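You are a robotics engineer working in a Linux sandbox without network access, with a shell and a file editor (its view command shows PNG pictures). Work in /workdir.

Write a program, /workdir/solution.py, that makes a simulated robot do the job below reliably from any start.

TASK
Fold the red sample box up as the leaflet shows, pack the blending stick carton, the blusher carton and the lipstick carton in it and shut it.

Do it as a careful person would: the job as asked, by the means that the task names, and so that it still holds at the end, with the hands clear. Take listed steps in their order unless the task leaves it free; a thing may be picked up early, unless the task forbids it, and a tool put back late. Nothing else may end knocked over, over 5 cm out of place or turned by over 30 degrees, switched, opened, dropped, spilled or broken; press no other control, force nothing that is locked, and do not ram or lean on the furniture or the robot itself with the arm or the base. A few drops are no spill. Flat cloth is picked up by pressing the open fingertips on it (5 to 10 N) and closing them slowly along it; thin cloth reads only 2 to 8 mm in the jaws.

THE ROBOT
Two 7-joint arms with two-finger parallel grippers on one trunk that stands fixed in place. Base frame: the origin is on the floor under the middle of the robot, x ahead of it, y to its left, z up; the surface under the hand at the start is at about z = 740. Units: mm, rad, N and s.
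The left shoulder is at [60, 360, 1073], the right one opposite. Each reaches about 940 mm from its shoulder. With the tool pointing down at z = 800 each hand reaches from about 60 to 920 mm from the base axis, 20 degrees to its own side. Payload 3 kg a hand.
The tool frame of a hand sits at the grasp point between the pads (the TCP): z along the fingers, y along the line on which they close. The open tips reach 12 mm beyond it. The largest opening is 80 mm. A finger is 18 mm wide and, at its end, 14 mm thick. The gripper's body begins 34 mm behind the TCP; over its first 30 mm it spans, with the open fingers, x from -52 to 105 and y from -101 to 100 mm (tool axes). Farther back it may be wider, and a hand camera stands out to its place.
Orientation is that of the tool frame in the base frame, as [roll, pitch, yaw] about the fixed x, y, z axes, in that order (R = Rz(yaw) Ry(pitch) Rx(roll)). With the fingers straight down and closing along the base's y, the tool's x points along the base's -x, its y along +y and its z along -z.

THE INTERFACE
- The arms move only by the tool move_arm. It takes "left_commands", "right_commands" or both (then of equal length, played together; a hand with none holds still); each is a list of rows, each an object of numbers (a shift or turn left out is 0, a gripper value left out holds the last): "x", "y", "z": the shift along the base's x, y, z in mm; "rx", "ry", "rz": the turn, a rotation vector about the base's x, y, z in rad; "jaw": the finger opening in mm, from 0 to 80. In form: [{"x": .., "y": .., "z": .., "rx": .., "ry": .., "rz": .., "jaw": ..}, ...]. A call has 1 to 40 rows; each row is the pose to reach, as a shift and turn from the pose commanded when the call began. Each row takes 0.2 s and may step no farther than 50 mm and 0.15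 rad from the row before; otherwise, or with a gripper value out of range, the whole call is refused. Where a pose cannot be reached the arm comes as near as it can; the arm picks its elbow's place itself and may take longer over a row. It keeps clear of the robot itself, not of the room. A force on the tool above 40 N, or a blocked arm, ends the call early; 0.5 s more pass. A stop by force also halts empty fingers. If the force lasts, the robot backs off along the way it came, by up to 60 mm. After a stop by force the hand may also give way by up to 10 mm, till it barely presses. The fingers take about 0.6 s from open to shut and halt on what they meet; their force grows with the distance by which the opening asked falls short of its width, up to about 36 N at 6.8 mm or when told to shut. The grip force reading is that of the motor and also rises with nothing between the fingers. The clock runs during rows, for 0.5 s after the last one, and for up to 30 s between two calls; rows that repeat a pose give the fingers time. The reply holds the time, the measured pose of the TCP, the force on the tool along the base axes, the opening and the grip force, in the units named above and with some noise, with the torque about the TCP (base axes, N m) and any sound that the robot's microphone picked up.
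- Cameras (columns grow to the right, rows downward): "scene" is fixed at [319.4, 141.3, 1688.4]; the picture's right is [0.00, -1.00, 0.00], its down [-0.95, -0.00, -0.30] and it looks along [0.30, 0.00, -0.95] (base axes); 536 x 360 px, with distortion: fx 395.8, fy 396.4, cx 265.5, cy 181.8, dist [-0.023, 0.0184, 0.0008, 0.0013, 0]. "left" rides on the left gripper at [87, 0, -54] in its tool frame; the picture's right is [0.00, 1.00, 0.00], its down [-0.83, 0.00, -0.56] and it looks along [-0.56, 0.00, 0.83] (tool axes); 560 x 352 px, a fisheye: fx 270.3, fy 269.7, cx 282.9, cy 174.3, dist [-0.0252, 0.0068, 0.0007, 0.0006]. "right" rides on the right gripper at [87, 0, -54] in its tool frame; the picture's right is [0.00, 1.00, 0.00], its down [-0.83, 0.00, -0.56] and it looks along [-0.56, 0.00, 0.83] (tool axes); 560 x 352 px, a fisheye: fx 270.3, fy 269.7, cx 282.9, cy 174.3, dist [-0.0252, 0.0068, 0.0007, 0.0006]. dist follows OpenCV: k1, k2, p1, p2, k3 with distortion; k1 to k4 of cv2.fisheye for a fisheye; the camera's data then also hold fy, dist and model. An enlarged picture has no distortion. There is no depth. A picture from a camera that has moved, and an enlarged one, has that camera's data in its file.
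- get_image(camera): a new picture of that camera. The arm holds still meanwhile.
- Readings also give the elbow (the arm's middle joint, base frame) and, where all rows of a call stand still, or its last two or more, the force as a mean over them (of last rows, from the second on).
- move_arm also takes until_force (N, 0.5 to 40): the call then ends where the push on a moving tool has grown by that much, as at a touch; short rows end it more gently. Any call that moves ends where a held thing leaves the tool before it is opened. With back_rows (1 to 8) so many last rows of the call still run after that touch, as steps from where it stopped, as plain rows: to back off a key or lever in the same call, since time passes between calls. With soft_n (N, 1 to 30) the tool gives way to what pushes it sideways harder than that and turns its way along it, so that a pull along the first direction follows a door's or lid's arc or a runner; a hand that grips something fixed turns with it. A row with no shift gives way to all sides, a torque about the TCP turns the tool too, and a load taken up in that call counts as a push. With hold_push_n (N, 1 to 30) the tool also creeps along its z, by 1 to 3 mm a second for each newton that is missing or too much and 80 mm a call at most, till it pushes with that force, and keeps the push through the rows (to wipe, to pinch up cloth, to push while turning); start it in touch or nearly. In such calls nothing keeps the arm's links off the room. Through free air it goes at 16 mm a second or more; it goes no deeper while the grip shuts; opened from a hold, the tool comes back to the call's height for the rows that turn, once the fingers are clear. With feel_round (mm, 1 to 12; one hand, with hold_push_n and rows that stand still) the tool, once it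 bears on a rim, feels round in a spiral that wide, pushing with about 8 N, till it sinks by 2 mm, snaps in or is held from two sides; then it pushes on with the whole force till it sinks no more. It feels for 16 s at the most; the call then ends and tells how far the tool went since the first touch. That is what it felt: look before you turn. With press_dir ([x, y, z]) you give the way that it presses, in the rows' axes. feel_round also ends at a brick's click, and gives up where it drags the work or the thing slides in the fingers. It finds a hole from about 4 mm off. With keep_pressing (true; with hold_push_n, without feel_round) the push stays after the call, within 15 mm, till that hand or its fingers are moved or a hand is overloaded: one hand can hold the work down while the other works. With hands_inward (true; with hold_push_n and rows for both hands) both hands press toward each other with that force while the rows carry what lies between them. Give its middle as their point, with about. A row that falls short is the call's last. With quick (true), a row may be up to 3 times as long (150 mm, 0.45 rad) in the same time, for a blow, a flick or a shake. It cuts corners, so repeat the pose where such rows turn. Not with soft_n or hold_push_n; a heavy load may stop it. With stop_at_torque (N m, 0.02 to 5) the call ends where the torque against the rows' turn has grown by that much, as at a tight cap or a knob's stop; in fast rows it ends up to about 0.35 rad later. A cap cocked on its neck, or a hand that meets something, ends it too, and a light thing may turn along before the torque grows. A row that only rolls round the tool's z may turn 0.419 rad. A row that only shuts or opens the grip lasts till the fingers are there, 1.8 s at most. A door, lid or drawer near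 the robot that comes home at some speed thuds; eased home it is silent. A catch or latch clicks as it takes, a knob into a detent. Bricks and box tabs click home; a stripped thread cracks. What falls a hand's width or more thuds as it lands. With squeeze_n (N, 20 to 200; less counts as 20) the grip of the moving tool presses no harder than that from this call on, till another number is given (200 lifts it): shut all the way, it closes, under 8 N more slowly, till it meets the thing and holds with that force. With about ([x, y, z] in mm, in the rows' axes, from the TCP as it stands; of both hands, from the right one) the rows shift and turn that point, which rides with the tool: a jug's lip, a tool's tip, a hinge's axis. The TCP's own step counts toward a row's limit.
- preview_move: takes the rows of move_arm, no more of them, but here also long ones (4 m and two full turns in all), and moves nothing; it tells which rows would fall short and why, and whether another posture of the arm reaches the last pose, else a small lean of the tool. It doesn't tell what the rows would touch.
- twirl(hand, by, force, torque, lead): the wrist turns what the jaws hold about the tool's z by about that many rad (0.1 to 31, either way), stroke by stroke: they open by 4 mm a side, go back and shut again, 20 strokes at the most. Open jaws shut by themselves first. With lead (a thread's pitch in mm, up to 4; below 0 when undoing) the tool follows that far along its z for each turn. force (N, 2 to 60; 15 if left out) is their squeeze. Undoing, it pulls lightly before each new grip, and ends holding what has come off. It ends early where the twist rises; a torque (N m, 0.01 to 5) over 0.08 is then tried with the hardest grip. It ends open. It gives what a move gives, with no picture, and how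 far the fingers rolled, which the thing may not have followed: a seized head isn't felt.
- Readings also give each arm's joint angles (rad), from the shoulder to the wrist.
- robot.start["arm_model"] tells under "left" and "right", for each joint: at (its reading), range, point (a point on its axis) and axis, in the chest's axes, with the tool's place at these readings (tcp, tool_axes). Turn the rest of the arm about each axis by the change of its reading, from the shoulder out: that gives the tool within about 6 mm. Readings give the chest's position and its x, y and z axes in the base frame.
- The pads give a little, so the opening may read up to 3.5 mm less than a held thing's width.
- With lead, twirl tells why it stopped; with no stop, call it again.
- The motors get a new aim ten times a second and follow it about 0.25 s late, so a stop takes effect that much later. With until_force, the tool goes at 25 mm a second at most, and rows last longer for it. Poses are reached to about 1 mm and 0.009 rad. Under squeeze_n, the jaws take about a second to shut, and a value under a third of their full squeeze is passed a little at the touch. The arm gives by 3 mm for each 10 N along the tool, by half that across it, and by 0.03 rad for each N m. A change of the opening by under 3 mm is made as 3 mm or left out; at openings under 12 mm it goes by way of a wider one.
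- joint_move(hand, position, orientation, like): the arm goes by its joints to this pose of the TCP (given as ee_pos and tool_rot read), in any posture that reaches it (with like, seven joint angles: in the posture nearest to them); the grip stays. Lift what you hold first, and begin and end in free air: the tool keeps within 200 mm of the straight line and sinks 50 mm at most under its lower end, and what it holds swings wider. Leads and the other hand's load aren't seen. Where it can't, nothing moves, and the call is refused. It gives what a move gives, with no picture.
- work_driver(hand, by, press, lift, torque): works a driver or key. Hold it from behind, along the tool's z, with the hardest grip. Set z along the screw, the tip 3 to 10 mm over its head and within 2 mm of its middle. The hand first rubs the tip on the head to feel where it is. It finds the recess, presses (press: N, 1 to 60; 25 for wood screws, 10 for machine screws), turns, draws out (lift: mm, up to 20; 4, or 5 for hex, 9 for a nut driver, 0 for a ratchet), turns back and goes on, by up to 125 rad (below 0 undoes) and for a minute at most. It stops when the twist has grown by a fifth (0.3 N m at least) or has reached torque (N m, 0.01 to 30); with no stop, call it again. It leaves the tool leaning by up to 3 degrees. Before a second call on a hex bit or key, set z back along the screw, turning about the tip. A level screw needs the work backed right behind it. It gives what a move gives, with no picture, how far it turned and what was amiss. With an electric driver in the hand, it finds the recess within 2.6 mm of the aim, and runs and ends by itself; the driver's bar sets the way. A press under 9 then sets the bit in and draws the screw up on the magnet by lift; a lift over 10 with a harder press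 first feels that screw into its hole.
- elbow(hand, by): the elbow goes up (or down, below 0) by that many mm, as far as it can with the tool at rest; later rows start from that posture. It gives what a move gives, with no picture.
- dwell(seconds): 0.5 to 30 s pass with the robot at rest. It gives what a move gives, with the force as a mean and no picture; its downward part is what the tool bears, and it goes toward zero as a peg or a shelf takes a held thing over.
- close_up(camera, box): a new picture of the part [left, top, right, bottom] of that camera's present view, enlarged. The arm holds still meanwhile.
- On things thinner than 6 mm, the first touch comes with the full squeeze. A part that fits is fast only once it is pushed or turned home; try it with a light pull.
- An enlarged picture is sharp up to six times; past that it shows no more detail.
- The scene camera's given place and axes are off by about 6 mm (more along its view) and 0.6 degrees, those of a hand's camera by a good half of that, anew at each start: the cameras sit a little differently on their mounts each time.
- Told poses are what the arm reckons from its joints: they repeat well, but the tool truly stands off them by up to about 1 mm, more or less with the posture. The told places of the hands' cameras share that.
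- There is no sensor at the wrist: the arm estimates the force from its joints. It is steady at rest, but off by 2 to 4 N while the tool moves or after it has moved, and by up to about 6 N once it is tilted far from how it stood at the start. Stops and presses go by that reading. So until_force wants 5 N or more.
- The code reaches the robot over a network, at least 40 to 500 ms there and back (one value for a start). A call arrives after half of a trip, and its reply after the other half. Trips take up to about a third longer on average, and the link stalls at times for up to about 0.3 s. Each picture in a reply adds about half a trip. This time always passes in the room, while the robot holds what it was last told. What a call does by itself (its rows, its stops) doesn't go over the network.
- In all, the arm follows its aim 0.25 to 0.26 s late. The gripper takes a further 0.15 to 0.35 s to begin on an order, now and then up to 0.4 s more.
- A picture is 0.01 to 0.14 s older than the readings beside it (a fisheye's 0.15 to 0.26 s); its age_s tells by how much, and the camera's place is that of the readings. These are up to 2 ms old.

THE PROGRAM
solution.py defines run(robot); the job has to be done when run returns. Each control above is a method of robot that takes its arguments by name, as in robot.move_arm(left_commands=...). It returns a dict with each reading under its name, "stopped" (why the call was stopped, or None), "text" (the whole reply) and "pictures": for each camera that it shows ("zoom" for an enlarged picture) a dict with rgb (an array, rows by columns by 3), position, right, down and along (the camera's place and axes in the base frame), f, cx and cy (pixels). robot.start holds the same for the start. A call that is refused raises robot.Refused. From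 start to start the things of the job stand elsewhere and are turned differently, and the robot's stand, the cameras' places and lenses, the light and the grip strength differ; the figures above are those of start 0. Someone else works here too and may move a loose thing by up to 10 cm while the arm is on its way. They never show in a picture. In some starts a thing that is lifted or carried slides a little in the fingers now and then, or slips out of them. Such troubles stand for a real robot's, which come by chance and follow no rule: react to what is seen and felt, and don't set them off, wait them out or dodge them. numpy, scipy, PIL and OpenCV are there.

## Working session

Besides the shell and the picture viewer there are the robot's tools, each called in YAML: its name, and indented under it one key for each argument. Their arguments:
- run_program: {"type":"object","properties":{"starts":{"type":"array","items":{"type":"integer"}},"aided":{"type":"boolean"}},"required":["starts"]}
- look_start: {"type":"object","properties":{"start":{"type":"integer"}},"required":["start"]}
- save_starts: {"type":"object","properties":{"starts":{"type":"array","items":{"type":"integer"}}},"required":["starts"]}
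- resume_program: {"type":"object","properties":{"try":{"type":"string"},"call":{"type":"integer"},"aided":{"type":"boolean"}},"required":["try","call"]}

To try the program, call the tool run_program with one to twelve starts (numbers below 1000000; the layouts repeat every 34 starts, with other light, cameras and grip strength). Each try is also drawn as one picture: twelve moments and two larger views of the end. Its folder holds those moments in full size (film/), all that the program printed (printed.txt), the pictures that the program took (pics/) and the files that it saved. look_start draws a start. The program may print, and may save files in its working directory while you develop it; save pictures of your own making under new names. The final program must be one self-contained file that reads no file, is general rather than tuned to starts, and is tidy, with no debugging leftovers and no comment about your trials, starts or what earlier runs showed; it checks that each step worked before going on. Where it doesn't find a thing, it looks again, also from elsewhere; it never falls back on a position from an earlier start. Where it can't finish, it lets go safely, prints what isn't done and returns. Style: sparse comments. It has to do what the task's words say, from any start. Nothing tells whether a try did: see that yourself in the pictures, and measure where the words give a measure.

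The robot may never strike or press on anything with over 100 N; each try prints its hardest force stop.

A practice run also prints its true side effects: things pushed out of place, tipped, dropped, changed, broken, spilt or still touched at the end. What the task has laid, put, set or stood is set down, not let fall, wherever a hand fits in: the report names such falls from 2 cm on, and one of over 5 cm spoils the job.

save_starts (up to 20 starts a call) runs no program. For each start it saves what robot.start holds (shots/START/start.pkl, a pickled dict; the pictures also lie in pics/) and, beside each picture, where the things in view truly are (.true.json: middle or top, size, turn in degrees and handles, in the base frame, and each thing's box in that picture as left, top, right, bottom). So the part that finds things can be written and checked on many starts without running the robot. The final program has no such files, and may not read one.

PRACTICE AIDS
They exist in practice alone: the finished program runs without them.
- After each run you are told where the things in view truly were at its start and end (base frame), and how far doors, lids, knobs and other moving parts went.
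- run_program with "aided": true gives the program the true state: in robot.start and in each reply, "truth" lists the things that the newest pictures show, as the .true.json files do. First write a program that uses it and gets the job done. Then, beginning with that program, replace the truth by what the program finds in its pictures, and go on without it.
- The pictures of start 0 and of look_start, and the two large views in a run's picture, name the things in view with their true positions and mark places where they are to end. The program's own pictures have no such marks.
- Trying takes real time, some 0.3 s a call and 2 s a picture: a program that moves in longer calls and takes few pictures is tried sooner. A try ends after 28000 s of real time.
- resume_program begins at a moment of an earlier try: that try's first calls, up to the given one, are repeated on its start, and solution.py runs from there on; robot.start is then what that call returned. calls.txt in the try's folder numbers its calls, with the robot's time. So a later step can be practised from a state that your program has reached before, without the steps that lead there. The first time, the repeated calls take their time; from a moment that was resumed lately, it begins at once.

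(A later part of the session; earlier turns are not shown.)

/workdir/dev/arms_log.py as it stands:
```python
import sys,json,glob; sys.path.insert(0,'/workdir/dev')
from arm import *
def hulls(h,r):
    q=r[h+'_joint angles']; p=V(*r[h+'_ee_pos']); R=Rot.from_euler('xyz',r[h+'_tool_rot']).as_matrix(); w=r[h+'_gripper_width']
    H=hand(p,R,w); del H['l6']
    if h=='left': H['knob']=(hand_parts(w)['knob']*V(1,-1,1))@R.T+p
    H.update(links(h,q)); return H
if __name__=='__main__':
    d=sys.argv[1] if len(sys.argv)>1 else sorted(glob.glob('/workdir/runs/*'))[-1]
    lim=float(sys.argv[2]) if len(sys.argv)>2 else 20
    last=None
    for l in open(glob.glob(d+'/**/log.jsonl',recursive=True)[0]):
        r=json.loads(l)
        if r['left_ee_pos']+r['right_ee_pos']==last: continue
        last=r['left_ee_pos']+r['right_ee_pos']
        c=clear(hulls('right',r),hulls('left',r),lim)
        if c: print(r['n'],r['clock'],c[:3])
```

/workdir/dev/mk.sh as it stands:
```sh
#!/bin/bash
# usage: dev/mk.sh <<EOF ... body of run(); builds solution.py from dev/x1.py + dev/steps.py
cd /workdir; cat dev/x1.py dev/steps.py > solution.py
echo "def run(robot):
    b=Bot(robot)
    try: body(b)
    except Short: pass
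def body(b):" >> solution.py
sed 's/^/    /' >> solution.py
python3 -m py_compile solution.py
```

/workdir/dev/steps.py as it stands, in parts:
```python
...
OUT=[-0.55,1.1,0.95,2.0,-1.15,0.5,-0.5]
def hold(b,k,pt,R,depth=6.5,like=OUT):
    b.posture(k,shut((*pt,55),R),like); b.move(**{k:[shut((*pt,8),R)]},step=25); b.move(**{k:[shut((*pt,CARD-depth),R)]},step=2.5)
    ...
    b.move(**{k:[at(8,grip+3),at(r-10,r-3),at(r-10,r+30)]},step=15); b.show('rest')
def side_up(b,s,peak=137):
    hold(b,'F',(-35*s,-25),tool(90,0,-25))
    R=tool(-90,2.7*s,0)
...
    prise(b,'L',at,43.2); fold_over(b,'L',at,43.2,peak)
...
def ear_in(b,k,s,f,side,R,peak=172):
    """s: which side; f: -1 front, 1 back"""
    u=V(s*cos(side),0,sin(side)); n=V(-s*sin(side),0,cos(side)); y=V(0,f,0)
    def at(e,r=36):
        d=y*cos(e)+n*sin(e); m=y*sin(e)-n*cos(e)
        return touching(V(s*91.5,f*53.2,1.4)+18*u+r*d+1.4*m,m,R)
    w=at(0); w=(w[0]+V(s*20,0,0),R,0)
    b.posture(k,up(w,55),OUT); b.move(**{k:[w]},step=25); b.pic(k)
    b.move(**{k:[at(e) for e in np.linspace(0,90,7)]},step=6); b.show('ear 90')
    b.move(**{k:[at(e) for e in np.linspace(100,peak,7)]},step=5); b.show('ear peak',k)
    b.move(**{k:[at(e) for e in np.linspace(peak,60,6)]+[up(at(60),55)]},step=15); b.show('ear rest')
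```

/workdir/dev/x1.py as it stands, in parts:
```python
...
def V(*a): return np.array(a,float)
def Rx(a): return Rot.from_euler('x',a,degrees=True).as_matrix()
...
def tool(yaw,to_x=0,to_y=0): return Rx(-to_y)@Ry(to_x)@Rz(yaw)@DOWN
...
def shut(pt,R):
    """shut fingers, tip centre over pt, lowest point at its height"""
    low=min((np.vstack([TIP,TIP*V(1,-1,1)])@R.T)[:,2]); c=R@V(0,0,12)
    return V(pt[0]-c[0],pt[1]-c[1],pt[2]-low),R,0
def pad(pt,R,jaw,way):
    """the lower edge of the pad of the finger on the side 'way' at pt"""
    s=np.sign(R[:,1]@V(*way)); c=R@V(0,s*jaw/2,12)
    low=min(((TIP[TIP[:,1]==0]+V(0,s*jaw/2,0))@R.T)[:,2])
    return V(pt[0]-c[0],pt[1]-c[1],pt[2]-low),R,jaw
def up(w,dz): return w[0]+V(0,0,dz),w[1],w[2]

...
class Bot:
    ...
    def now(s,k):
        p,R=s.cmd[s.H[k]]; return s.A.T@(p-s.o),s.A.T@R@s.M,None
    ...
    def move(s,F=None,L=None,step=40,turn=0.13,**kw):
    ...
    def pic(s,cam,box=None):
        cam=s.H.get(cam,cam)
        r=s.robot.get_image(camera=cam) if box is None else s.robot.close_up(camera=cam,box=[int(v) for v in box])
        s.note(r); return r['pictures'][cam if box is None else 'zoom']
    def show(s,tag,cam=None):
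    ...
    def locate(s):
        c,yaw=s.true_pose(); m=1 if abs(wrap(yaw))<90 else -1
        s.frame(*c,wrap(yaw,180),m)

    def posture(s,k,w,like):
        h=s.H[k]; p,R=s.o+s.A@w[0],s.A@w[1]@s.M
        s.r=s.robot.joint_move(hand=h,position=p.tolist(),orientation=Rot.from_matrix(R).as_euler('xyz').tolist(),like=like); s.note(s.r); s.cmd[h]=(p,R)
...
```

run_program:
  starts: [30]
  aided: true

```text
start 30: the program ran to its end; ended at 133 s after 69 calls; force stops 0; side effects: sample box is still touched; picture: runs/024_start30/film.png
truly, at the start (base frame, mm): red sample box middle [597.0, -58.0, 741.0], turned -93.0 degrees; blending stick carton middle [604.0, 255.0, 750.0], turned -19.0 degrees; red sample box inside top [599.0, -58.0, 743.0], turned -93.0 degrees; blusher carton middle [673.0, -306.0, 749.0], turned -168.0 degrees; lipstick carton middle [579.0, -345.0, 751.0], turned 42.0 degrees; red sample box left front ear middle [523.0, 59.0, 741.0], turned to -0.0 degrees (shut 90.0, open 0.0); red sample box left side middle [603.0, 55.0, 741.0], turned to 0.0 degrees (shut 90.0, open 0.0); gold applicator head middle [607.0, 344.0, 762.0], turned -78.0 degrees; red sample box right front ear middle [511.0, -167.0, 741.0], turned to -0.0 degrees (shut 90.0, open 0.0); red sample box left back ear middle [680.0, 51.0, 741.0], turned to 0.0 degrees (shut 90.0, open 0.0); red sample box right side middle [592.0, -171.0, 741.0], turned to 0.0 degrees (shut 90.0, open 0.0); gold applicator head middle [688.0, 347.0, 762.0], turned -96.0 degrees; gold applicator head middle [605.0, 408.0, 762.0], turned -91.0 degrees; red sample box front wall middle [519.0, -54.0, 741.0], turned to -0.0 degrees (shut 90.0, open 0.0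); red sample box wall top middle [494.0, -53.0, 741.0], turned to -0.0 degrees (shut 90.0, open 0.0); red sample box left lid wing middle [756.0, 36.0, 741.0], turned to 0.0 degrees (shut 90.0, open 0.0)
truly, at the end (base frame, mm): red sample box middle [532.0, -28.0, 741.0], turned 0.0 degrees; blending stick carton middle [604.0, 255.0, 750.0], turned -19.0 degrees; red sample box inside top [532.0, -27.0, 743.0], turned 0.0 degrees; blusher carton middle [673.0, -306.0, 749.0], turned -168.0 degrees; lipstick carton middle [579.0, -345.0, 751.0], turned 42.0 degrees; red sample box back wall middle [532.0, 50.0, 741.0], turned to 0.1 degrees (shut 90.0, open 0.0); red sample box left front ear middle [451.0, -83.0, 774.0], turned to 86.7 degrees (shut 90.0, open 0.0); red sample box right back ear middle [635.0, 49.0, 759.0], turned to 0.0 degrees (shut 90.0, open 0.0); red sample box right side middle [635.0, -29.0, 760.0], turned to 57.4 degrees (shut 90.0, open 0.0); red sample box left back ear middle [429.0, 49.0, 759.0], turned to 0.2 degrees (shut 90.0, open 0.0); red sample box left side middle [428.0, -28.0, 759.0], turned to 56.2 degrees (shut 90.0, open 0.0); red sample box lid middle [532.0, 123.0, 742.0], turned to -0.0 degrees (shut 90.0, open 0.0); red sample box front wall middle [532.0, -107.0, 742.0], turned to 0.0 degrees (shut 90.0, open 0.0); red sample box wall top middle [531.0, -132.0, 742.0], turned to 0.3 degrees (shut 90.0, open 0.0); red sample box right front ear middle [612.0, -84.0, 774.0], turned to 86.4 degrees (shut 90.0, open 0.0); red sample box inner wall middle [531.0, -156.0, 742.0], turned to -0.0 degrees (shut 90.0, open 0.0)
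truly, parts that move: red sample box left front ear turns from 90 (shut) to 0 (open) degrees: -0 at the start, -0 to 167 on the way, 86.7 at the end; red sample box left side turns from 90 (shut) to 0 (open) degrees: 0 at the start, 0 to 132.1 on the way, 56.2 at the end; red sample box right front ear turns from 90 (shut) to 0 (open) degrees: -0 at the start, -0.1 to 166.6 on the way, 86.4 at the end; red sample box left back ear turns from 90 (shut) to 0 (open) degrees: 0 at the start, 0 to 0.2 on the way, 0.2 at the end; red sample box right side turns from 90 (shut) to 0 (open) degrees: 0 at the start, 0 to 133.5 on the way, 57.4 at the end; red sample box front wall turns from 90 (shut) to 0 (open) degrees: -0 at the start, -0 to -0 on the way, 0 at the end; red sample box wall top turns from 90 (shut) to 0 (open) degrees: -0 at the start, -0 to 0.4 on the way, 0.3 at the end; red sample box left lid wing turns from 90 (shut) to 0 (open) degrees: 0 at the start, 0 to 0.2 on the way, 0.2 at the end
blank [597. -58.] -93.0
blank [562. -46.] -50.0
blank [547. -42.] -11.0
blank [536. -30.] -2.0
blank [530. -30.] 0.0
[prised] F:e[0,0,8]F[-3,0,20] rs=4 box[-1,1,1] 0 t0
[set] F:e[0,0,8]F[-2,0,21] L:e[0,0,0]F[0,0,1] rs=4 box[-1,1,1] 0 t0
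[60] F:e[0,1,8]F[-3,0,20] L:e[2,1,1]F[5,2,0] rs=57 box[-1,2,1] 0 t0
[peak] F:e[0,1,8]F[-3,0,20] L:e[0,0,1]F[2,1,2] rs=134 box[-1,2,1] 0 t0
[rest] F:e[0,1,8]F[-3,1,20] rs=67 box[-1,2,1] 0 t0
[prised] F:e[2,1,7]F[2,1,17] L:e[-3,1,-1]F[-4,2,-1] ls=24 rs=67 box[2,0,1] 0 t0
[set] F:e[2,1,7]F[1,1,17] ls=6 rs=67 box[2,0,1] 0 t0
[60] F:e[2,1,7]F[2,1,17] L:e[-2,0,-1]F[-4,1,-1] ls=57 rs=67 box[2,0,1] 0 t0
[peak] F:e[2,1,7]F[3,1,16] L:e[-1,0,1]F[-2,-1,4] ls=132 rs=67 box[2,0,1] 0 t0
[rest] F:e[2,1,7]F[2,1,16] ls=66 rs=67 box[2,0,1] 0 t0
[ear 90] F:e[0,0,1]F[2,-1,0] L:e[0,-1,5]F[-1,2,12] ls=66 rfe=92 rs=77 box[0,0,1] 0 t0
[ear peak] L:e[0,-1,5]F[-1,2,12] ls=66 rfe=167 rs=57 box[1,0,1] 0 t0
[ear rest] F:e[0,0,0]F[2,1,0] L:e[0,-1,5]F[0,1,11] ls=66 rfe=86 rs=57 box[1,0,1] 0 t0
[ear 90] F:e[0,0,0]F[1,0,0] L:e[1,-1,5]F[0,1,12] lfe=91 ls=74 rfe=86 rs=57 box[1,0,1] 0 t0
[ear peak] F:e[-1,0,0]F[2,1,0] L:e[1,-1,5]F[0,1,12] lfe=167 ls=56 rfe=86 rs=57 box[1,0,1] 0 t0
[ear rest] F:e[-1,0,0]F[2,0,0] L:e[1,-1,5]F[0,1,12] lfe=87 ls=56 rfe=86 rs=57 box[1,0,1] 0 t0
```

```bash
cd /workdir; python3 dev/arms_log.py $(ls -d runs/* | tail -1) 12
```

```text
(no output)
```

```bash
cd /workdir
grep -n "" runs/024_start30/calls.txt | sed -n '20,30p' | tr '\n' ';'
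python3 - <<'EOF'
s=open('dev/steps.py').read()
s=s[:s.index('def ear_in')].replace("peak=137","peak=162")
s+='''def ear_in(b,k,s,f,gap=13):
    """s: which side; f: -1 front, 1 back"""
    R=tool(-90*f,0,10*f)
    def at(x,y,jaw,z=14): return pad((s*x,f*y,z),R,jaw,(-s,0,0))
    b.move(**{k:[at(130,100,0,80)]}); b.posture(k,at(130,90,0,60),OUT); b.move(**{k:[at(130,90,0)]},step=25); b.pic(k)
    b.move(**{k:[at(105,90,20),at(80,88,40),at(62,72,48),at(60,45,48),at(60,22,42)]},step=6); b.show('ear swept')
    b.move(**{k:[at(66,22,27),at(93-gap,22,gap),at(93-gap,22,gap),at(93-gap,22,gap)]},step=3); b.show('ear pinched')
    b.move(**{k:[at(70,22,30),at(70,22,30,65)]},step=5); b.show('ear rest')
def rock(b,k,s,f,angle):
    """pinches a side and tips the tray over its front or back crease"""
    R=tool(-90*f); p=V(s*91.5,f*10,28); pivot=V(0,f*56.5,1.4)
    b.move(**{k:[(p+V(0,f*40,60),R,40)]}); b.posture(k,(p+V(0,0,45),R,40),OUT); b.move(**{k:[(p,R,40)]},step=15); b.move(**{k:[(p,R,0)]}); b.show('pinched')
    o='L' if k=='F' else 'F'
    w=up(b.now(o),70); b.move(**{o:[w,(w[0]+V(0,-f*130,120),w[1],None)]})
    def at(a): T=Rx(-f*a); return pivot+T@(p-pivot),T@R,None
    b.move(**{k:[at(a) for a in np.linspace(0,angle,8)]},turn=0.06); b.show('rocked',k); b.pic('scene')
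    b.move(**{k:[at(a) for a in np.linspace(angle,0,8)]},turn=0.08); b.move(**{k:[(p,R,30)]}); b.move(**{k:[(p+V(0,0,55),R,30)]},step=20); b.show('let go')
'''
open('dev/steps.py','w').write(s)
EOF
dev/mk.sh <<'EOF'
b.pic('scene'); b.locate()
b.move(F=[shut((0,-130,80),tool(90,0,-25))],L=[shut((0,130,80),tool(-90))])
side_up(b,1); side_up(b,-1)
b.move(F=[shut((0,-130,90),tool(90,0,-10))],L=[shut((0,110,90),tool(-90,0,20))])
b.locate(); hold(b,'L',(0,35),tool(-90,0,22),3.5)
for s in (1,-1): ear_in(b,'F',s,-1)
rock(b,'F',-1,-1,40)
b.pic('scene')
EOF
```

```text
20:20 34.4 s move_arm;21:21 34.5 s get_image;22:22 35.7 s move_arm;23:23 38.8 s joint_move;24:24 39.7 s move_arm;25:25 41.3 s move_arm;26:26 42.4 s move_arm;27:27 44.0 s joint_move;28:28 44.1 s get_image;29:29 45.1 s move_arm;30:30 52.3 s move_arm;
```

```bash
cd /workdir; cat dev/x1.py; cat dev/steps.py; cat dev/mk.sh; tail -40 solution.py
```

```text
import numpy as np
from scipy.spatial.transform import Rotation as Rot

TABLE=740.
CARD=2.8
def V(*a): return np.array(a,float)
def Rx(a): return Rot.from_euler('x',a,degrees=True).as_matrix()
def Ry(a): return Rot.from_euler('y',a,degrees=True).as_matrix()
def Rz(a): return Rot.from_euler('z',a,degrees=True).as_matrix()
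def cos(a): return np.cos(np.radians(a))
def sin(a): return np.sin(np.radians(a))
def wrap(a,span=360): return (a+span/2)%span-span/2
DOWN=np.diag([-1.,1,-1])
def tool(yaw,to_x=0,to_y=0): return Rx(-to_y)@Ry(to_x)@Rz(yaw)@DOWN
TIP=np.array([(x,y,12) for x in (-6,6) for y in (0,13.5)]+[(x,y,9) for x in (-9,9) for y in (0,14.5)],float)
def shut(pt,R):
    """shut fingers, tip centre over pt, lowest point at its height"""
    low=min((np.vstack([TIP,TIP*V(1,-1,1)])@R.T)[:,2]); c=R@V(0,0,12)
    return V(pt[0]-c[0],pt[1]-c[1],pt[2]-low),R,0
def pad(pt,R,jaw,way):
    """the lower edge of the pad of the finger on the side 'way' at pt"""
    s=np.sign(R[:,1]@V(*way)); c=R@V(0,s*jaw/2,12)
    low=min(((TIP[TIP[:,1]==0]+V(0,s*jaw/2,0))@R.T)[:,2])
    return V(pt[0]-c[0],pt[1]-c[1],pt[2]-low),R,jaw
def up(w,dz): return w[0]+V(0,0,dz),w[1],w[2]

class Short(Exception): pass
class Bot:
    def __init__(s,robot):
        s.robot=robot; s.r=robot.start; s.cmd={}; s.T={}
        for h in ('left','right'): s.sync(h)
        s.frame(0,0,0,1); s.note(s.r)
    def note(s,r):
        s.n=getattr(s,'n',-1)+1
        if 'left_joint angles' in r:
            import json
            open('log.jsonl','a').write(json.dumps({'n':s.n,'tag':getattr(s,'tag',''),**{k:np.array(v).tolist() for k,v in r.items() if k.startswith(('left_','right_','clock'))},'truth':r.get('truth')})+'\n')
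        if 'truth' in r:
            t=r['truth']; t=t['things'] if isinstance(t,dict) else t
            s.T={(''.join(w[0] for w in x['name'][14:].split()) or 'box') if x['name'].startswith('red sample box') else x['name']:x for x in t}
    def frame(s,x,y,yaw,m):
        s.o=V(x,y,TABLE); s.m=m; s.M=np.diag([1.,m,1]); s.A=Rz(yaw)@s.M
        s.H={'F':'right','L':'left'} if m>0 else {'F':'left','L':'right'}
    def pose(s,h): return np.array(s.r[h+'_ee_pos'],float),Rot.from_euler('xyz',s.r[h+'_tool_rot']).as_matrix()
    def sync(s,h): s.cmd[h]=s.pose(h)
    def now(s,k):
        p,R=s.cmd[s.H[k]]; return s.A.T@(p-s.o),s.A.T@R@s.M,None
    def force(s,k): return s.A.T@np.array(s.r[s.H[k]+'_wrist_force'])
    def move(s,F=None,L=None,step=40,turn=0.13,**kw):
        paths={s.H[k]:[(s.o+s.A@p,s.A@R@s.M,j) for p,R,j in w] for k,w in (('F',F),('L',L)) if w}
        n=max(map(len,paths.values()))
        cur={h:s.cmd[h] for h in paths}; rows={h:[] for h in paths}
        for i in range(n):
            k=1; seg={}
            for h in paths:
                p,R,j=paths[h][min(i,len(paths[h])-1)]
                rv=Rot.from_matrix(R@cur[h][1].T).as_rotvec()
                k=max(k,int(np.ceil(np.linalg.norm(p-cur[h][0])/step)),int(np.ceil(np.linalg.norm(rv)/turn))); seg[h]=(p,R,j,rv)
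            for h in paths:
                p,R,j,rv=seg[h]
                for m in range(1,k+1): rows[h].append((cur[h][0]+(p-cur[h][0])*m/k,Rot.from_rotvec(rv*m/k).as_matrix()@cur[h][1],j))
                cur[h]=(p,R)
        N=len(next(iter(rows.values())))
        for a in range(0,N,40):
            args={}
            for h in paths:
                p0,R0=s.cmd[h]; out=[]
                for p,R,j in rows[h][a:a+40]:
                    row=dict(zip(('x','y','z','rx','ry','rz'),[float(v) for v in (*(p-p0),*Rot.from_matrix(R@R0.T).as_rotvec())]))
                    if j is not None: row['jaw']=float(j)
                    out.append(row)
                args[h+'_commands']=out
            s.r=s.robot.move_arm(**args,**kw); s.note(s.r)
            for h in paths: s.cmd[h]=rows[h][a:a+40][-1][:2]
            extra=[l for l in s.r['text'].split('\n') if not l.startswith(('left_','right_','clock','chest','left joints','right joints','stop'))]
            if extra: print('TEXT',extra)
            if s.r['stopped'] or 'hold_push_n' in kw:
                for h in paths: s.sync(h)
                if s.r['stopped']:
                    print('STOP',s.r['stopped'])
                    if 'until_force' not in kw: s.show('stopped'); s.pic('scene'); raise Short()
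                    break
            for h in paths:
                if np.linalg.norm(s.pose(h)[0]-s.cmd[h][0])>20: s.show('short'); s.pic('scene'); raise Short()
        return s.r
    def pic(s,cam,box=None):
        cam=s.H.get(cam,cam)
        r=s.robot.get_image(camera=cam) if box is None else s.robot.close_up(camera=cam,box=[int(v) for v in box])
        s.note(r); return r['pictures'][cam if box is None else 'zoom']
    def show(s,tag,cam=None):
        if cam: s.pic(cam)
        o=f"[{tag}]"
        for k in 'FL':
            h=s.H[k]; f=s.force(k)
            if np.abs(f).max()>0.9: o+=f" {k}:e{(s.A.T@(s.pose(h)[0]-s.cmd[h][0])).round().astype(int).tolist()}F{f.round().astype(int).tolist()}"
        o+=' '+' '.join(f"{k}={v['now']:.0f}" for k,v in sorted(s.T.items()) if abs(v.get('now',0))>1.4)
        if 'box' in s.T:
            t=s.T['box']; o+=f" box{(s.A.T@(V(*t['centre'])-s.o)).round().astype(int).tolist()} {t['yaw']:.0f} t{t['tilt']}"
        print(o.replace(', ',','))
    def true_pose(s):
        """base centre and yaw, from the pivots where they are listed"""
        t=s.T['box']; return V(*t['centre'][:2]),t['yaw']
    def locate(s):
        c,yaw=s.true_pose(); m=1 if abs(wrap(yaw))<90 else -1
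        s.frame(*c,wrap(yaw,180),m)

    def posture(s,k,w,like):
        h=s.H[k]; p,R=s.o+s.A@w[0],s.A@w[1]@s.M
        s.r=s.robot.joint_move(hand=h,position=p.tolist(),orientation=Rot.from_matrix(R).as_euler('xyz').tolist(),like=like); s.note(s.r); s.cmd[h]=(p,R)
    def joints(s): print('   q',*[k+str(np.round(s.r[s.H[k]+'_joint angles'],2).tolist()).replace(' ','') for k in 'FL'])
def touching(pt,normal,R):
    """shut fingers whose tip just touches, at pt, the face with that outward normal"""
    pts=np.vstack([TIP,TIP*V(1,-1,1)])@R.T; c=R@V(0,0,12)
    return V(*pt)-c+normal*(c@normal-min(pts@normal)),R,0
def turn_blank(b,goal,goal_yaw,z=1.0):
    for _ in range(7):
        b.pic('scene'); c,yaw=b.true_pose(); err=wrap(goal_yaw-yaw)
        print('blank',c,yaw)
        if abs(err)<2.5 and np.linalg.norm(c-goal)<6: return
        d=np.clip(err*1.35,-60,60); mid=c+(Rz(yaw)@V(0,20,0))[:2]; end=goal+(Rz(goal_yaw)@V(0,20,0))[:2]
        share=1 if abs(err)<=45 else 0.5
        b.frame(0,0,0,1)
        def at(t,z):
            o=mid+(end-mid)*share*t; u=(Rz(d*(t-.5))@V(0,105,0))[:2]
            return shut((*(o-u),z),tool(90,0,-10)),shut((*(o+u),z),tool(-90,0,10))
        def go(ws,**kw): b.move(F=[w[0] for w in ws],L=[w[1] for w in ws],**kw)
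        go([at(0,50),at(0,8)]); go([at(0,z)],step=2.5)
        try: go([at(t,z) for t in np.linspace(0,1,7)[1:]],step=6)
        except Short: pass
        b.move(F=[up(b.now('F'),40)],L=[up(b.now('L'),40)],step=15)
OUT=[-0.55,1.1,0.95,2.0,-1.15,0.5,-0.5]
def hold(b,k,pt,R,depth=6.5,like=OUT):
    b.posture(k,shut((*pt,55),R),like); b.move(**{k:[shut((*pt,8),R)]},step=25); b.move(**{k:[shut((*pt,CARD-depth),R)]},step=2.5)
def corner(r,a): return r*cos(a)+1.4*sin(a),1.4+r*sin(a)-1.4*cos(a)
def prise(b,k,at,r,push=6,to=26):
    """lifts a flat panel's edge by the pad's friction, so that it stays a little off the table"""
    b.move(**{k:[at(r+4,6)]},step=25)
    b.move(**{k:[at(r+4,-2),at(r-push,-2)]+[at(corner(r,a)[0]-push*cos(a),corner(r,a)[1]) for a in np.linspace(0,to,7)]},step=1.5); b.show('prised')
    b.move(**{k:[at(r+7,corner(r,to)[1]),at(r+5,6)]},step=8); b.show('set')
def fold_over(b,k,at,r,peak,push=6,below=5):
    grip=r-10
    way=[at(r+4,0),at(r-push,0)]+[at(corner(r,a)[0]-push*cos(a),corner(r,a)[1]-below) for a in np.linspace(12,60,7)]
    b.move(**{k:way},step=2.5); b.show('60')
    b.move(**{k:[at(grip*cos(a)+1.4*sin(a),1.4+grip*sin(a)-1.4*cos(a)) for a in np.arange(peak,85,-10)[::-1]]},step=4); b.show('peak')
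    b.move(**{k:[at(8,grip+3),at(r-10,r-3),at(r-10,r+30)]},step=15); b.show('rest')
def side_up(b,s,peak=162):
    hold(b,'F',(-35*s,-25),tool(90,0,-25))
    R=tool(-90,2.7*s,0)
    def at(d,z): return pad((s*(91.5+d),20,z),R,60,(s,0,0))
    b.move(L=[pad((s*141,100,70),R,60,(s,0,0))]); b.posture('L',at(49,55),OUT); b.pic('L'); b.locate()
    prise(b,'L',at,43.2); fold_over(b,'L',at,43.2,peak)
    b.move(L=[pad((s*120,110,80),R,60,(s,0,0))],F=[up(b.now('F'),60)],step=15)
def ear_in(b,k,s,f,gap=13):
    """s: which side; f: -1 front, 1 back"""
    R=tool(-90*f,0,10*f)
    def at(x,y,jaw,z=14): return pad((s*x,f*y,z),R,jaw,(-s,0,0))
    b.move(**{k:[at(130,100,0,80)]}); b.posture(k,at(130,90,0,60),OUT); b.move(**{k:[at(130,90,0)]},step=25); b.pic(k)
    b.move(**{k:[at(105,90,20),at(80,88,40),at(62,72,48),at(60,45,48),at(60,22,42)]},step=6); b.show('ear swept')
    b.move(**{k:[at(66,22,27),at(93-gap,22,gap),at(93-gap,22,gap),at(93-gap,22,gap)]},step=3); b.show('ear pinched')
    b.move(**{k:[at(70,22,30),at(70,22,30,65)]},step=5); b.show('ear rest')
def rock(b,k,s,f,angle):
    """pinches a side and tips the tray over its front or back crease"""
    R=tool(-90*f); p=V(s*91.5,f*10,28); pivot=V(0,f*56.5,1.4)
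    b.move(**{k:[(p+V(0,f*40,60),R,40)]}); b.posture(k,(p+V(0,0,45),R,40),OUT); b.move(**{k:[(p,R,40)]},step=15); b.move(**{k:[(p,R,0)]}); b.show('pinched')
    o='L' if k=='F' else 'F'
    w=up(b.now(o),70); b.move(**{o:[w,(w[0]+V(0,-f*130,120),w[1],None)]})
    def at(a): T=Rx(-f*a); return pivot+T@(p-pivot),T@R,None
    b.move(**{k:[at(a) for a in np.linspace(0,angle,8)]},turn=0.06); b.show('rocked',k); b.pic('scene')
    b.move(**{k:[at(a) for a in np.linspace(angle,0,8)]},turn=0.08); b.move(**{k:[(p,R,30)]}); b.move(**{k:[(p+V(0,0,55),R,30)]},step=20); b.show('let go')
#!/bin/bash
# usage: dev/mk.sh <<EOF ... body of run(); builds solution.py from dev/x1.py + dev/steps.py
cd /workdir; cat dev/x1.py dev/steps.py > solution.py
echo "def run(robot):
    b=Bot(robot)
    try: body(b)
    except Short: pass
def body(b):" >> solution.py
sed 's/^/    /' >> solution.py
python3 -m py_compile solution.py
    b.move(**{k:way},step=2.5); b.show('60')
    b.move(**{k:[at(grip*cos(a)+1.4*sin(a),1.4+grip*sin(a)-1.4*cos(a)) for a in np.arange(peak,85,-10)[::-1]]},step=4); b.show('peak')
    b.move(**{k:[at(8,grip+3),at(r-10,r-3),at(r-10,r+30)]},step=15); b.show('rest')
def side_up(b,s,peak=162):
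    hold(b,'F',(-35*s,-25),tool(90,0,-25))
    R=tool(-90,2.7*s,0)
    def at(d,z): return pad((s*(91.5+d),20,z),R,60,(s,0,0))
    b.move(L=[pad((s*141,100,70),R,60,(s,0,0))]); b.posture('L',at(49,55),OUT); b.pic('L'); b.locate()
    prise(b,'L',at,43.2); fold_over(b,'L',at,43.2,peak)
    b.move(L=[pad((s*120,110,80),R,60,(s,0,0))],F=[up(b.now('F'),60)],step=15)
def ear_in(b,k,s,f,gap=13):
    """s: which side; f: -1 front, 1 back"""
    R=tool(-90*f,0,10*f)
    def at(x,y,jaw,z=14): return pad((s*x,f*y,z),R,jaw,(-s,0,0))
    b.move(**{k:[at(130,100,0,80)]}); b.posture(k,at(130,90,0,60),OUT); b.move(**{k:[at(130,90,0)]},step=25); b.pic(k)
    b.move(**{k:[at(105,90,20),at(80,88,40),at(62,72,48),at(60,45,48),at(60,22,42)]},step=6); b.show('ear swept')
    b.move(**{k:[at(66,22,27),at(93-gap,22,gap),at(93-gap,22,gap),at(93-gap,22,gap)]},step=3); b.show('ear pinched')
    b.move(**{k:[at(70,22,30),at(70,22,30,65)]},step=5); b.show('ear rest')
def rock(b,k,s,f,angle):
    """pinches a side and tips the tray over its front or back crease"""
    R=tool(-90*f); p=V(s*91.5,f*10,28); pivot=V(0,f*56.5,1.4)
    b.move(**{k:[(p+V(0,f*40,60),R,40)]}); b.posture(k,(p+V(0,0,45),R,40),OUT); b.move(**{k:[(p,R,40)]},step=15); b.move(**{k:[(p,R,0)]}); b.show('pinched')
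    o='L' if k=='F' else 'F'
    w=up(b.now(o),70); b.move(**{o:[w,(w[0]+V(0,-f*130,120),w[1],None)]})
    def at(a): T=Rx(-f*a); return pivot+T@(p-pivot),T@R,None
    b.move(**{k:[at(a) for a in np.linspace(0,angle,8)]},turn=0.06); b.show('rocked',k); b.pic('scene')
    b.move(**{k:[at(a) for a in np.linspace(angle,0,8)]},turn=0.08); b.move(**{k:[(p,R,30)]}); b.move(**{k:[(p+V(0,0,55),R,30)]},step=20); b.show('let go')
def run(robot):
    b=Bot(robot)
    try: body(b)
    except Short: pass
def body(b):
    b.pic('scene'); b.locate()
    b.move(F=[shut((0,-130,80),tool(90,0,-25))],L=[shut((0,130,80),tool(-90))])
    side_up(b,1); side_up(b,-1)
    b.move(F=[shut((0,-130,90),tool(90,0,-10))],L=[shut((0,110,90),tool(-90,0,20))])
    b.locate(); hold(b,'L',(0,35),tool(-90,0,22),3.5)
    for s in (1,-1): ear_in(b,'F',s,-1)
    rock(b,'F',-1,-1,40)
    b.pic('scene')
```

resume_program:
  try: "024_start30"
  call: 20
  aided: true

```text
start 30: the program ran to its end; ended at 150 s after 58 calls; force stops 0; side effects: none; picture: runs/025_start30/film.png
truly, at the start (base frame, mm): red sample box middle [597.0, -58.0, 741.0], turned -93.0 degrees; blending stick carton middle [604.0, 255.0, 750.0], turned -19.0 degrees; red sample box inside top [599.0, -58.0, 743.0], turned -93.0 degrees; blusher carton middle [673.0, -306.0, 749.0], turned -168.0 degrees; lipstick carton middle [579.0, -345.0, 751.0], turned 42.0 degrees; red sample box left front ear middle [523.0, 59.0, 741.0], turned to -0.0 degrees (shut 90.0, open 0.0); red sample box left side middle [603.0, 55.0, 741.0], turned to 0.0 degrees (shut 90.0, open 0.0); gold applicator head middle [607.0, 344.0, 762.0], turned -78.0 degrees; red sample box right front ear middle [511.0,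 -167.0, 741.0], turned to -0.0 degrees (shut 90.0, open 0.0); red sample box left back ear middle [680.0, 51.0, 741.0], turned to 0.0 degrees (shut 90.0, open 0.0); red sample box right side middle [592.0, -171.0, 741.0], turned to 0.0 degrees (shut 90.0, open 0.0); gold applicator head middle [688.0, 347.0, 762.0], turned -96.0 degrees; gold applicator head middle [605.0, 408.0, 762.0], turned -91.0 degrees; red sample box front wall middle [519.0, -54.0, 741.0], turned to -0.0 degrees (shut 90.0, open 0.0); red sample box wall top middle [494.0, -53.0, 741.0], turned to -0.0 degrees (shut 90.0, open 0.0); red sample box left lid wing middle [756.0, 36.0, 741.0], turned to 0.0 degrees (shut 90.0, open 0.0)
truly, at the end (base frame, mm): red sample box middle [532.0, -25.0, 741.0], turned 0.0 degrees; blending stick carton middle [604.0, 255.0, 750.0], turned -19.0 degrees; red sample box inside top [532.0, -23.0, 743.0], turned 0.0 degrees; blusher carton middle [673.0, -306.0, 749.0], turned -168.0 degrees; lipstick carton middle [579.0, -345.0, 751.0], turned 42.0 degrees; red sample box left side middle [435.0, -25.0, 762.0], turned to 74.1 degrees (shut 90.0, open 0.0); red sample box left front ear middle [461.0, -79.0, 770.0], turned to 87.4 degrees (shut 90.0, open 0.0); red sample box left back ear middle [432.0, 52.0, 761.0], turned to -8.9 degrees (shut 90.0, open 0.0); red sample box front wall middle [532.0, -103.0, 746.0], turned to 12.6 degrees (shut 90.0, open 0.0); red sample box wall top middle [532.0, -127.0, 752.0], turned to 1.3 degrees (shut 90.0, open 0.0); red sample box back wall middle [533.0, 53.0, 742.0], turned to 0.0 degrees (shut 90.0, open 0.0); red sample box inner wall middle [532.0, -151.0, 758.0], turned to 1.4 degrees (shut 90.0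, open 0.0); red sample box right front ear middle [605.0, -78.0, 771.0], turned to 90.3 degrees (shut 90.0, open 0.0); red sample box left lid wing middle [430.0, 129.0, 742.0], turned to 0.2 degrees (shut 90.0, open 0.0); red sample box right side middle [631.0, -25.0, 762.0], turned to 70.6 degrees (shut 90.0, open 0.0); red sample box lid middle [533.0, 126.0, 742.0], turned to 0.0 degrees (shut 90.0, open 0.0)
truly, parts that move: red sample box left front ear turns from 90 (shut) to 0 (open) degrees: -0 at the start, -23 to 168 on the way, 87.4 at the end; red sample box left side turns from 90 (shut) to 0 (open) degrees: 0 at the start, 0 to 145.6 on the way, 74.1 at the end; red sample box right front ear turns from 90 (shut) to 0 (open) degrees: -0 at the start, -16.5 to 170.7 on the way, 90.3 at the end; red sample box left back ear turns from 90 (shut) to 0 (open) degrees: 0 at the start, -23 to 0.2 on the way, -8.9 at the end; red sample box right side turns from 90 (shut) to 0 (open) degrees: 0 at the start, 0 to 142.8 on the way, 70.6 at the end; red sample box front wall turns from 90 (shut) to 0 (open) degrees: -0 at the start, -0 to 32.2 on the way, 12.6 at the end; red sample box wall top turns from 90 (shut) to 0 (open) degrees: -0 at the start, -0 to 3.6 on the way, 1.3 at the end; red sample box left lid wing turns from 90 (shut) to 0 (open) degrees: 0 at the start, 0 to 0.2 on the way, 0.2 at the end
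[prised] F:e[0,0,7]F[-2,0,19] rs=4 box[-1,1,1] 0 t0
[set] F:e[0,0,7]F[-3,0,19] L:e[-1,0,0]F[0,0,2] rs=4 box[-1,1,1] 0 t0
[60] F:e[0,1,8]F[-3,0,19] L:e[2,1,1]F[5,1,0] rs=57 box[-1,1,1] 0 t0
[peak] F:e[0,1,8]F[-2,1,18] L:e[3,0,9]F[4,2,15] rbe=-16 rfe=-16 rs=143 box[-1,1,1] 0 t0
[rest] F:e[0,1,8]F[-3,0,20] rbe=-5 rfe=-5 rs=73 box[-1,1,1] 0 t0
[prised] F:e[2,0,7]F[4,-1,18] L:e[-3,1,-1]F[-6,2,-3] ls=24 rbe=-5 rfe=-5 rs=73 box[2,1,1] 0 t0
[set] F:e[2,0,7]F[4,0,18] L:e[-1,0,0]F[1,0,0] ls=6 rbe=-5 rfe=-5 rs=73 box[2,1,1] 0 t0
[60] F:e[2,0,7]F[5,0,17] L:e[-1,1,-1]F[-5,1,0] ls=57 rbe=-5 rfe=-5 rs=73 box[2,1,1] 0 t0
[peak] F:e[2,0,7]F[5,0,16] L:e[-2,0,7]F[-9,4,19] lbe=-23 lfe=-23 ls=146 rbe=-5 rfe=-5 rs=73 box[3,1,1] 0 t0
[rest] F:e[2,0,7]F[4,0,18] L:e[0,0,-1]F[1,0,0] lbe=-9 lfe=-9 ls=74 rbe=-5 rfe=-5 rs=73 box[3,1,1] 0 t0
[ear swept] F:e[0,-1,0]F[1,0,-1] L:e[0,1,5]F[-2,3,12] lbe=-9 ls=74 rbe=-5 rfe=145 rs=72 box[-3,0,1] -3 t0
[ear pinched] F:e[0,0,0]F[2,0,1] L:e[0,0,5]F[-1,2,12] lbe=-9 ls=74 rbe=-5 rfe=171 rs=85 box[-3,0,1] -3 t0
[ear rest] F:e[0,-1,0]F[0,2,0] L:e[0,0,5]F[-1,2,12] lbe=-9 ls=74 rbe=-5 rfe=91 rs=71 box[-3,0,1] -3 t0
[ear swept] F:e[0,0,0]F[1,-2,-1] L:e[1,1,5]F[1,2,12] lbe=-9 lfe=138 ls=80 rbe=-5 rfe=91 rs=71 box[-1,0,1] -3 t0
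[ear pinched] F:e[-1,0,0]F[-1,0,0] L:e[2,1,5]F[3,2,11] lbe=-9 lfe=168 ls=95 rbe=-5 rfe=91 rs=71 box[0,0,1] -2 t0
[ear rest] F:e[0,0,1]F[1,1,0] L:e[2,1,5]F[3,2,12] lbe=-9 lfe=88 ls=74 rbe=-5 rfe=91 rs=71 box[0,0,1] -2 t0
[pinched] F:e[-1,0,0]F[-1,0,-1] L:e[2,0,5]F[3,2,12] lbe=-9 lfe=88 ls=90 rbe=-5 rfe=91 rs=71 box[0,0,1] -2 t0
[rocked] F:e[0,0,1]F[1,2,0] L:e[0,0,0]F[2,1,1] fw=32 iw=2 lbe=-9 lfe=87 ls=90 wt=4 box[1,-11,40] 0 t37
[let go] F:e[0,0,0]F[2,2,0] L:e[0,0,0]F[2,2,-1] fw=13 lbe=-9 lfe=87 ls=74 rfe=90 rs=71 box[0,3,1] 0 t0
```

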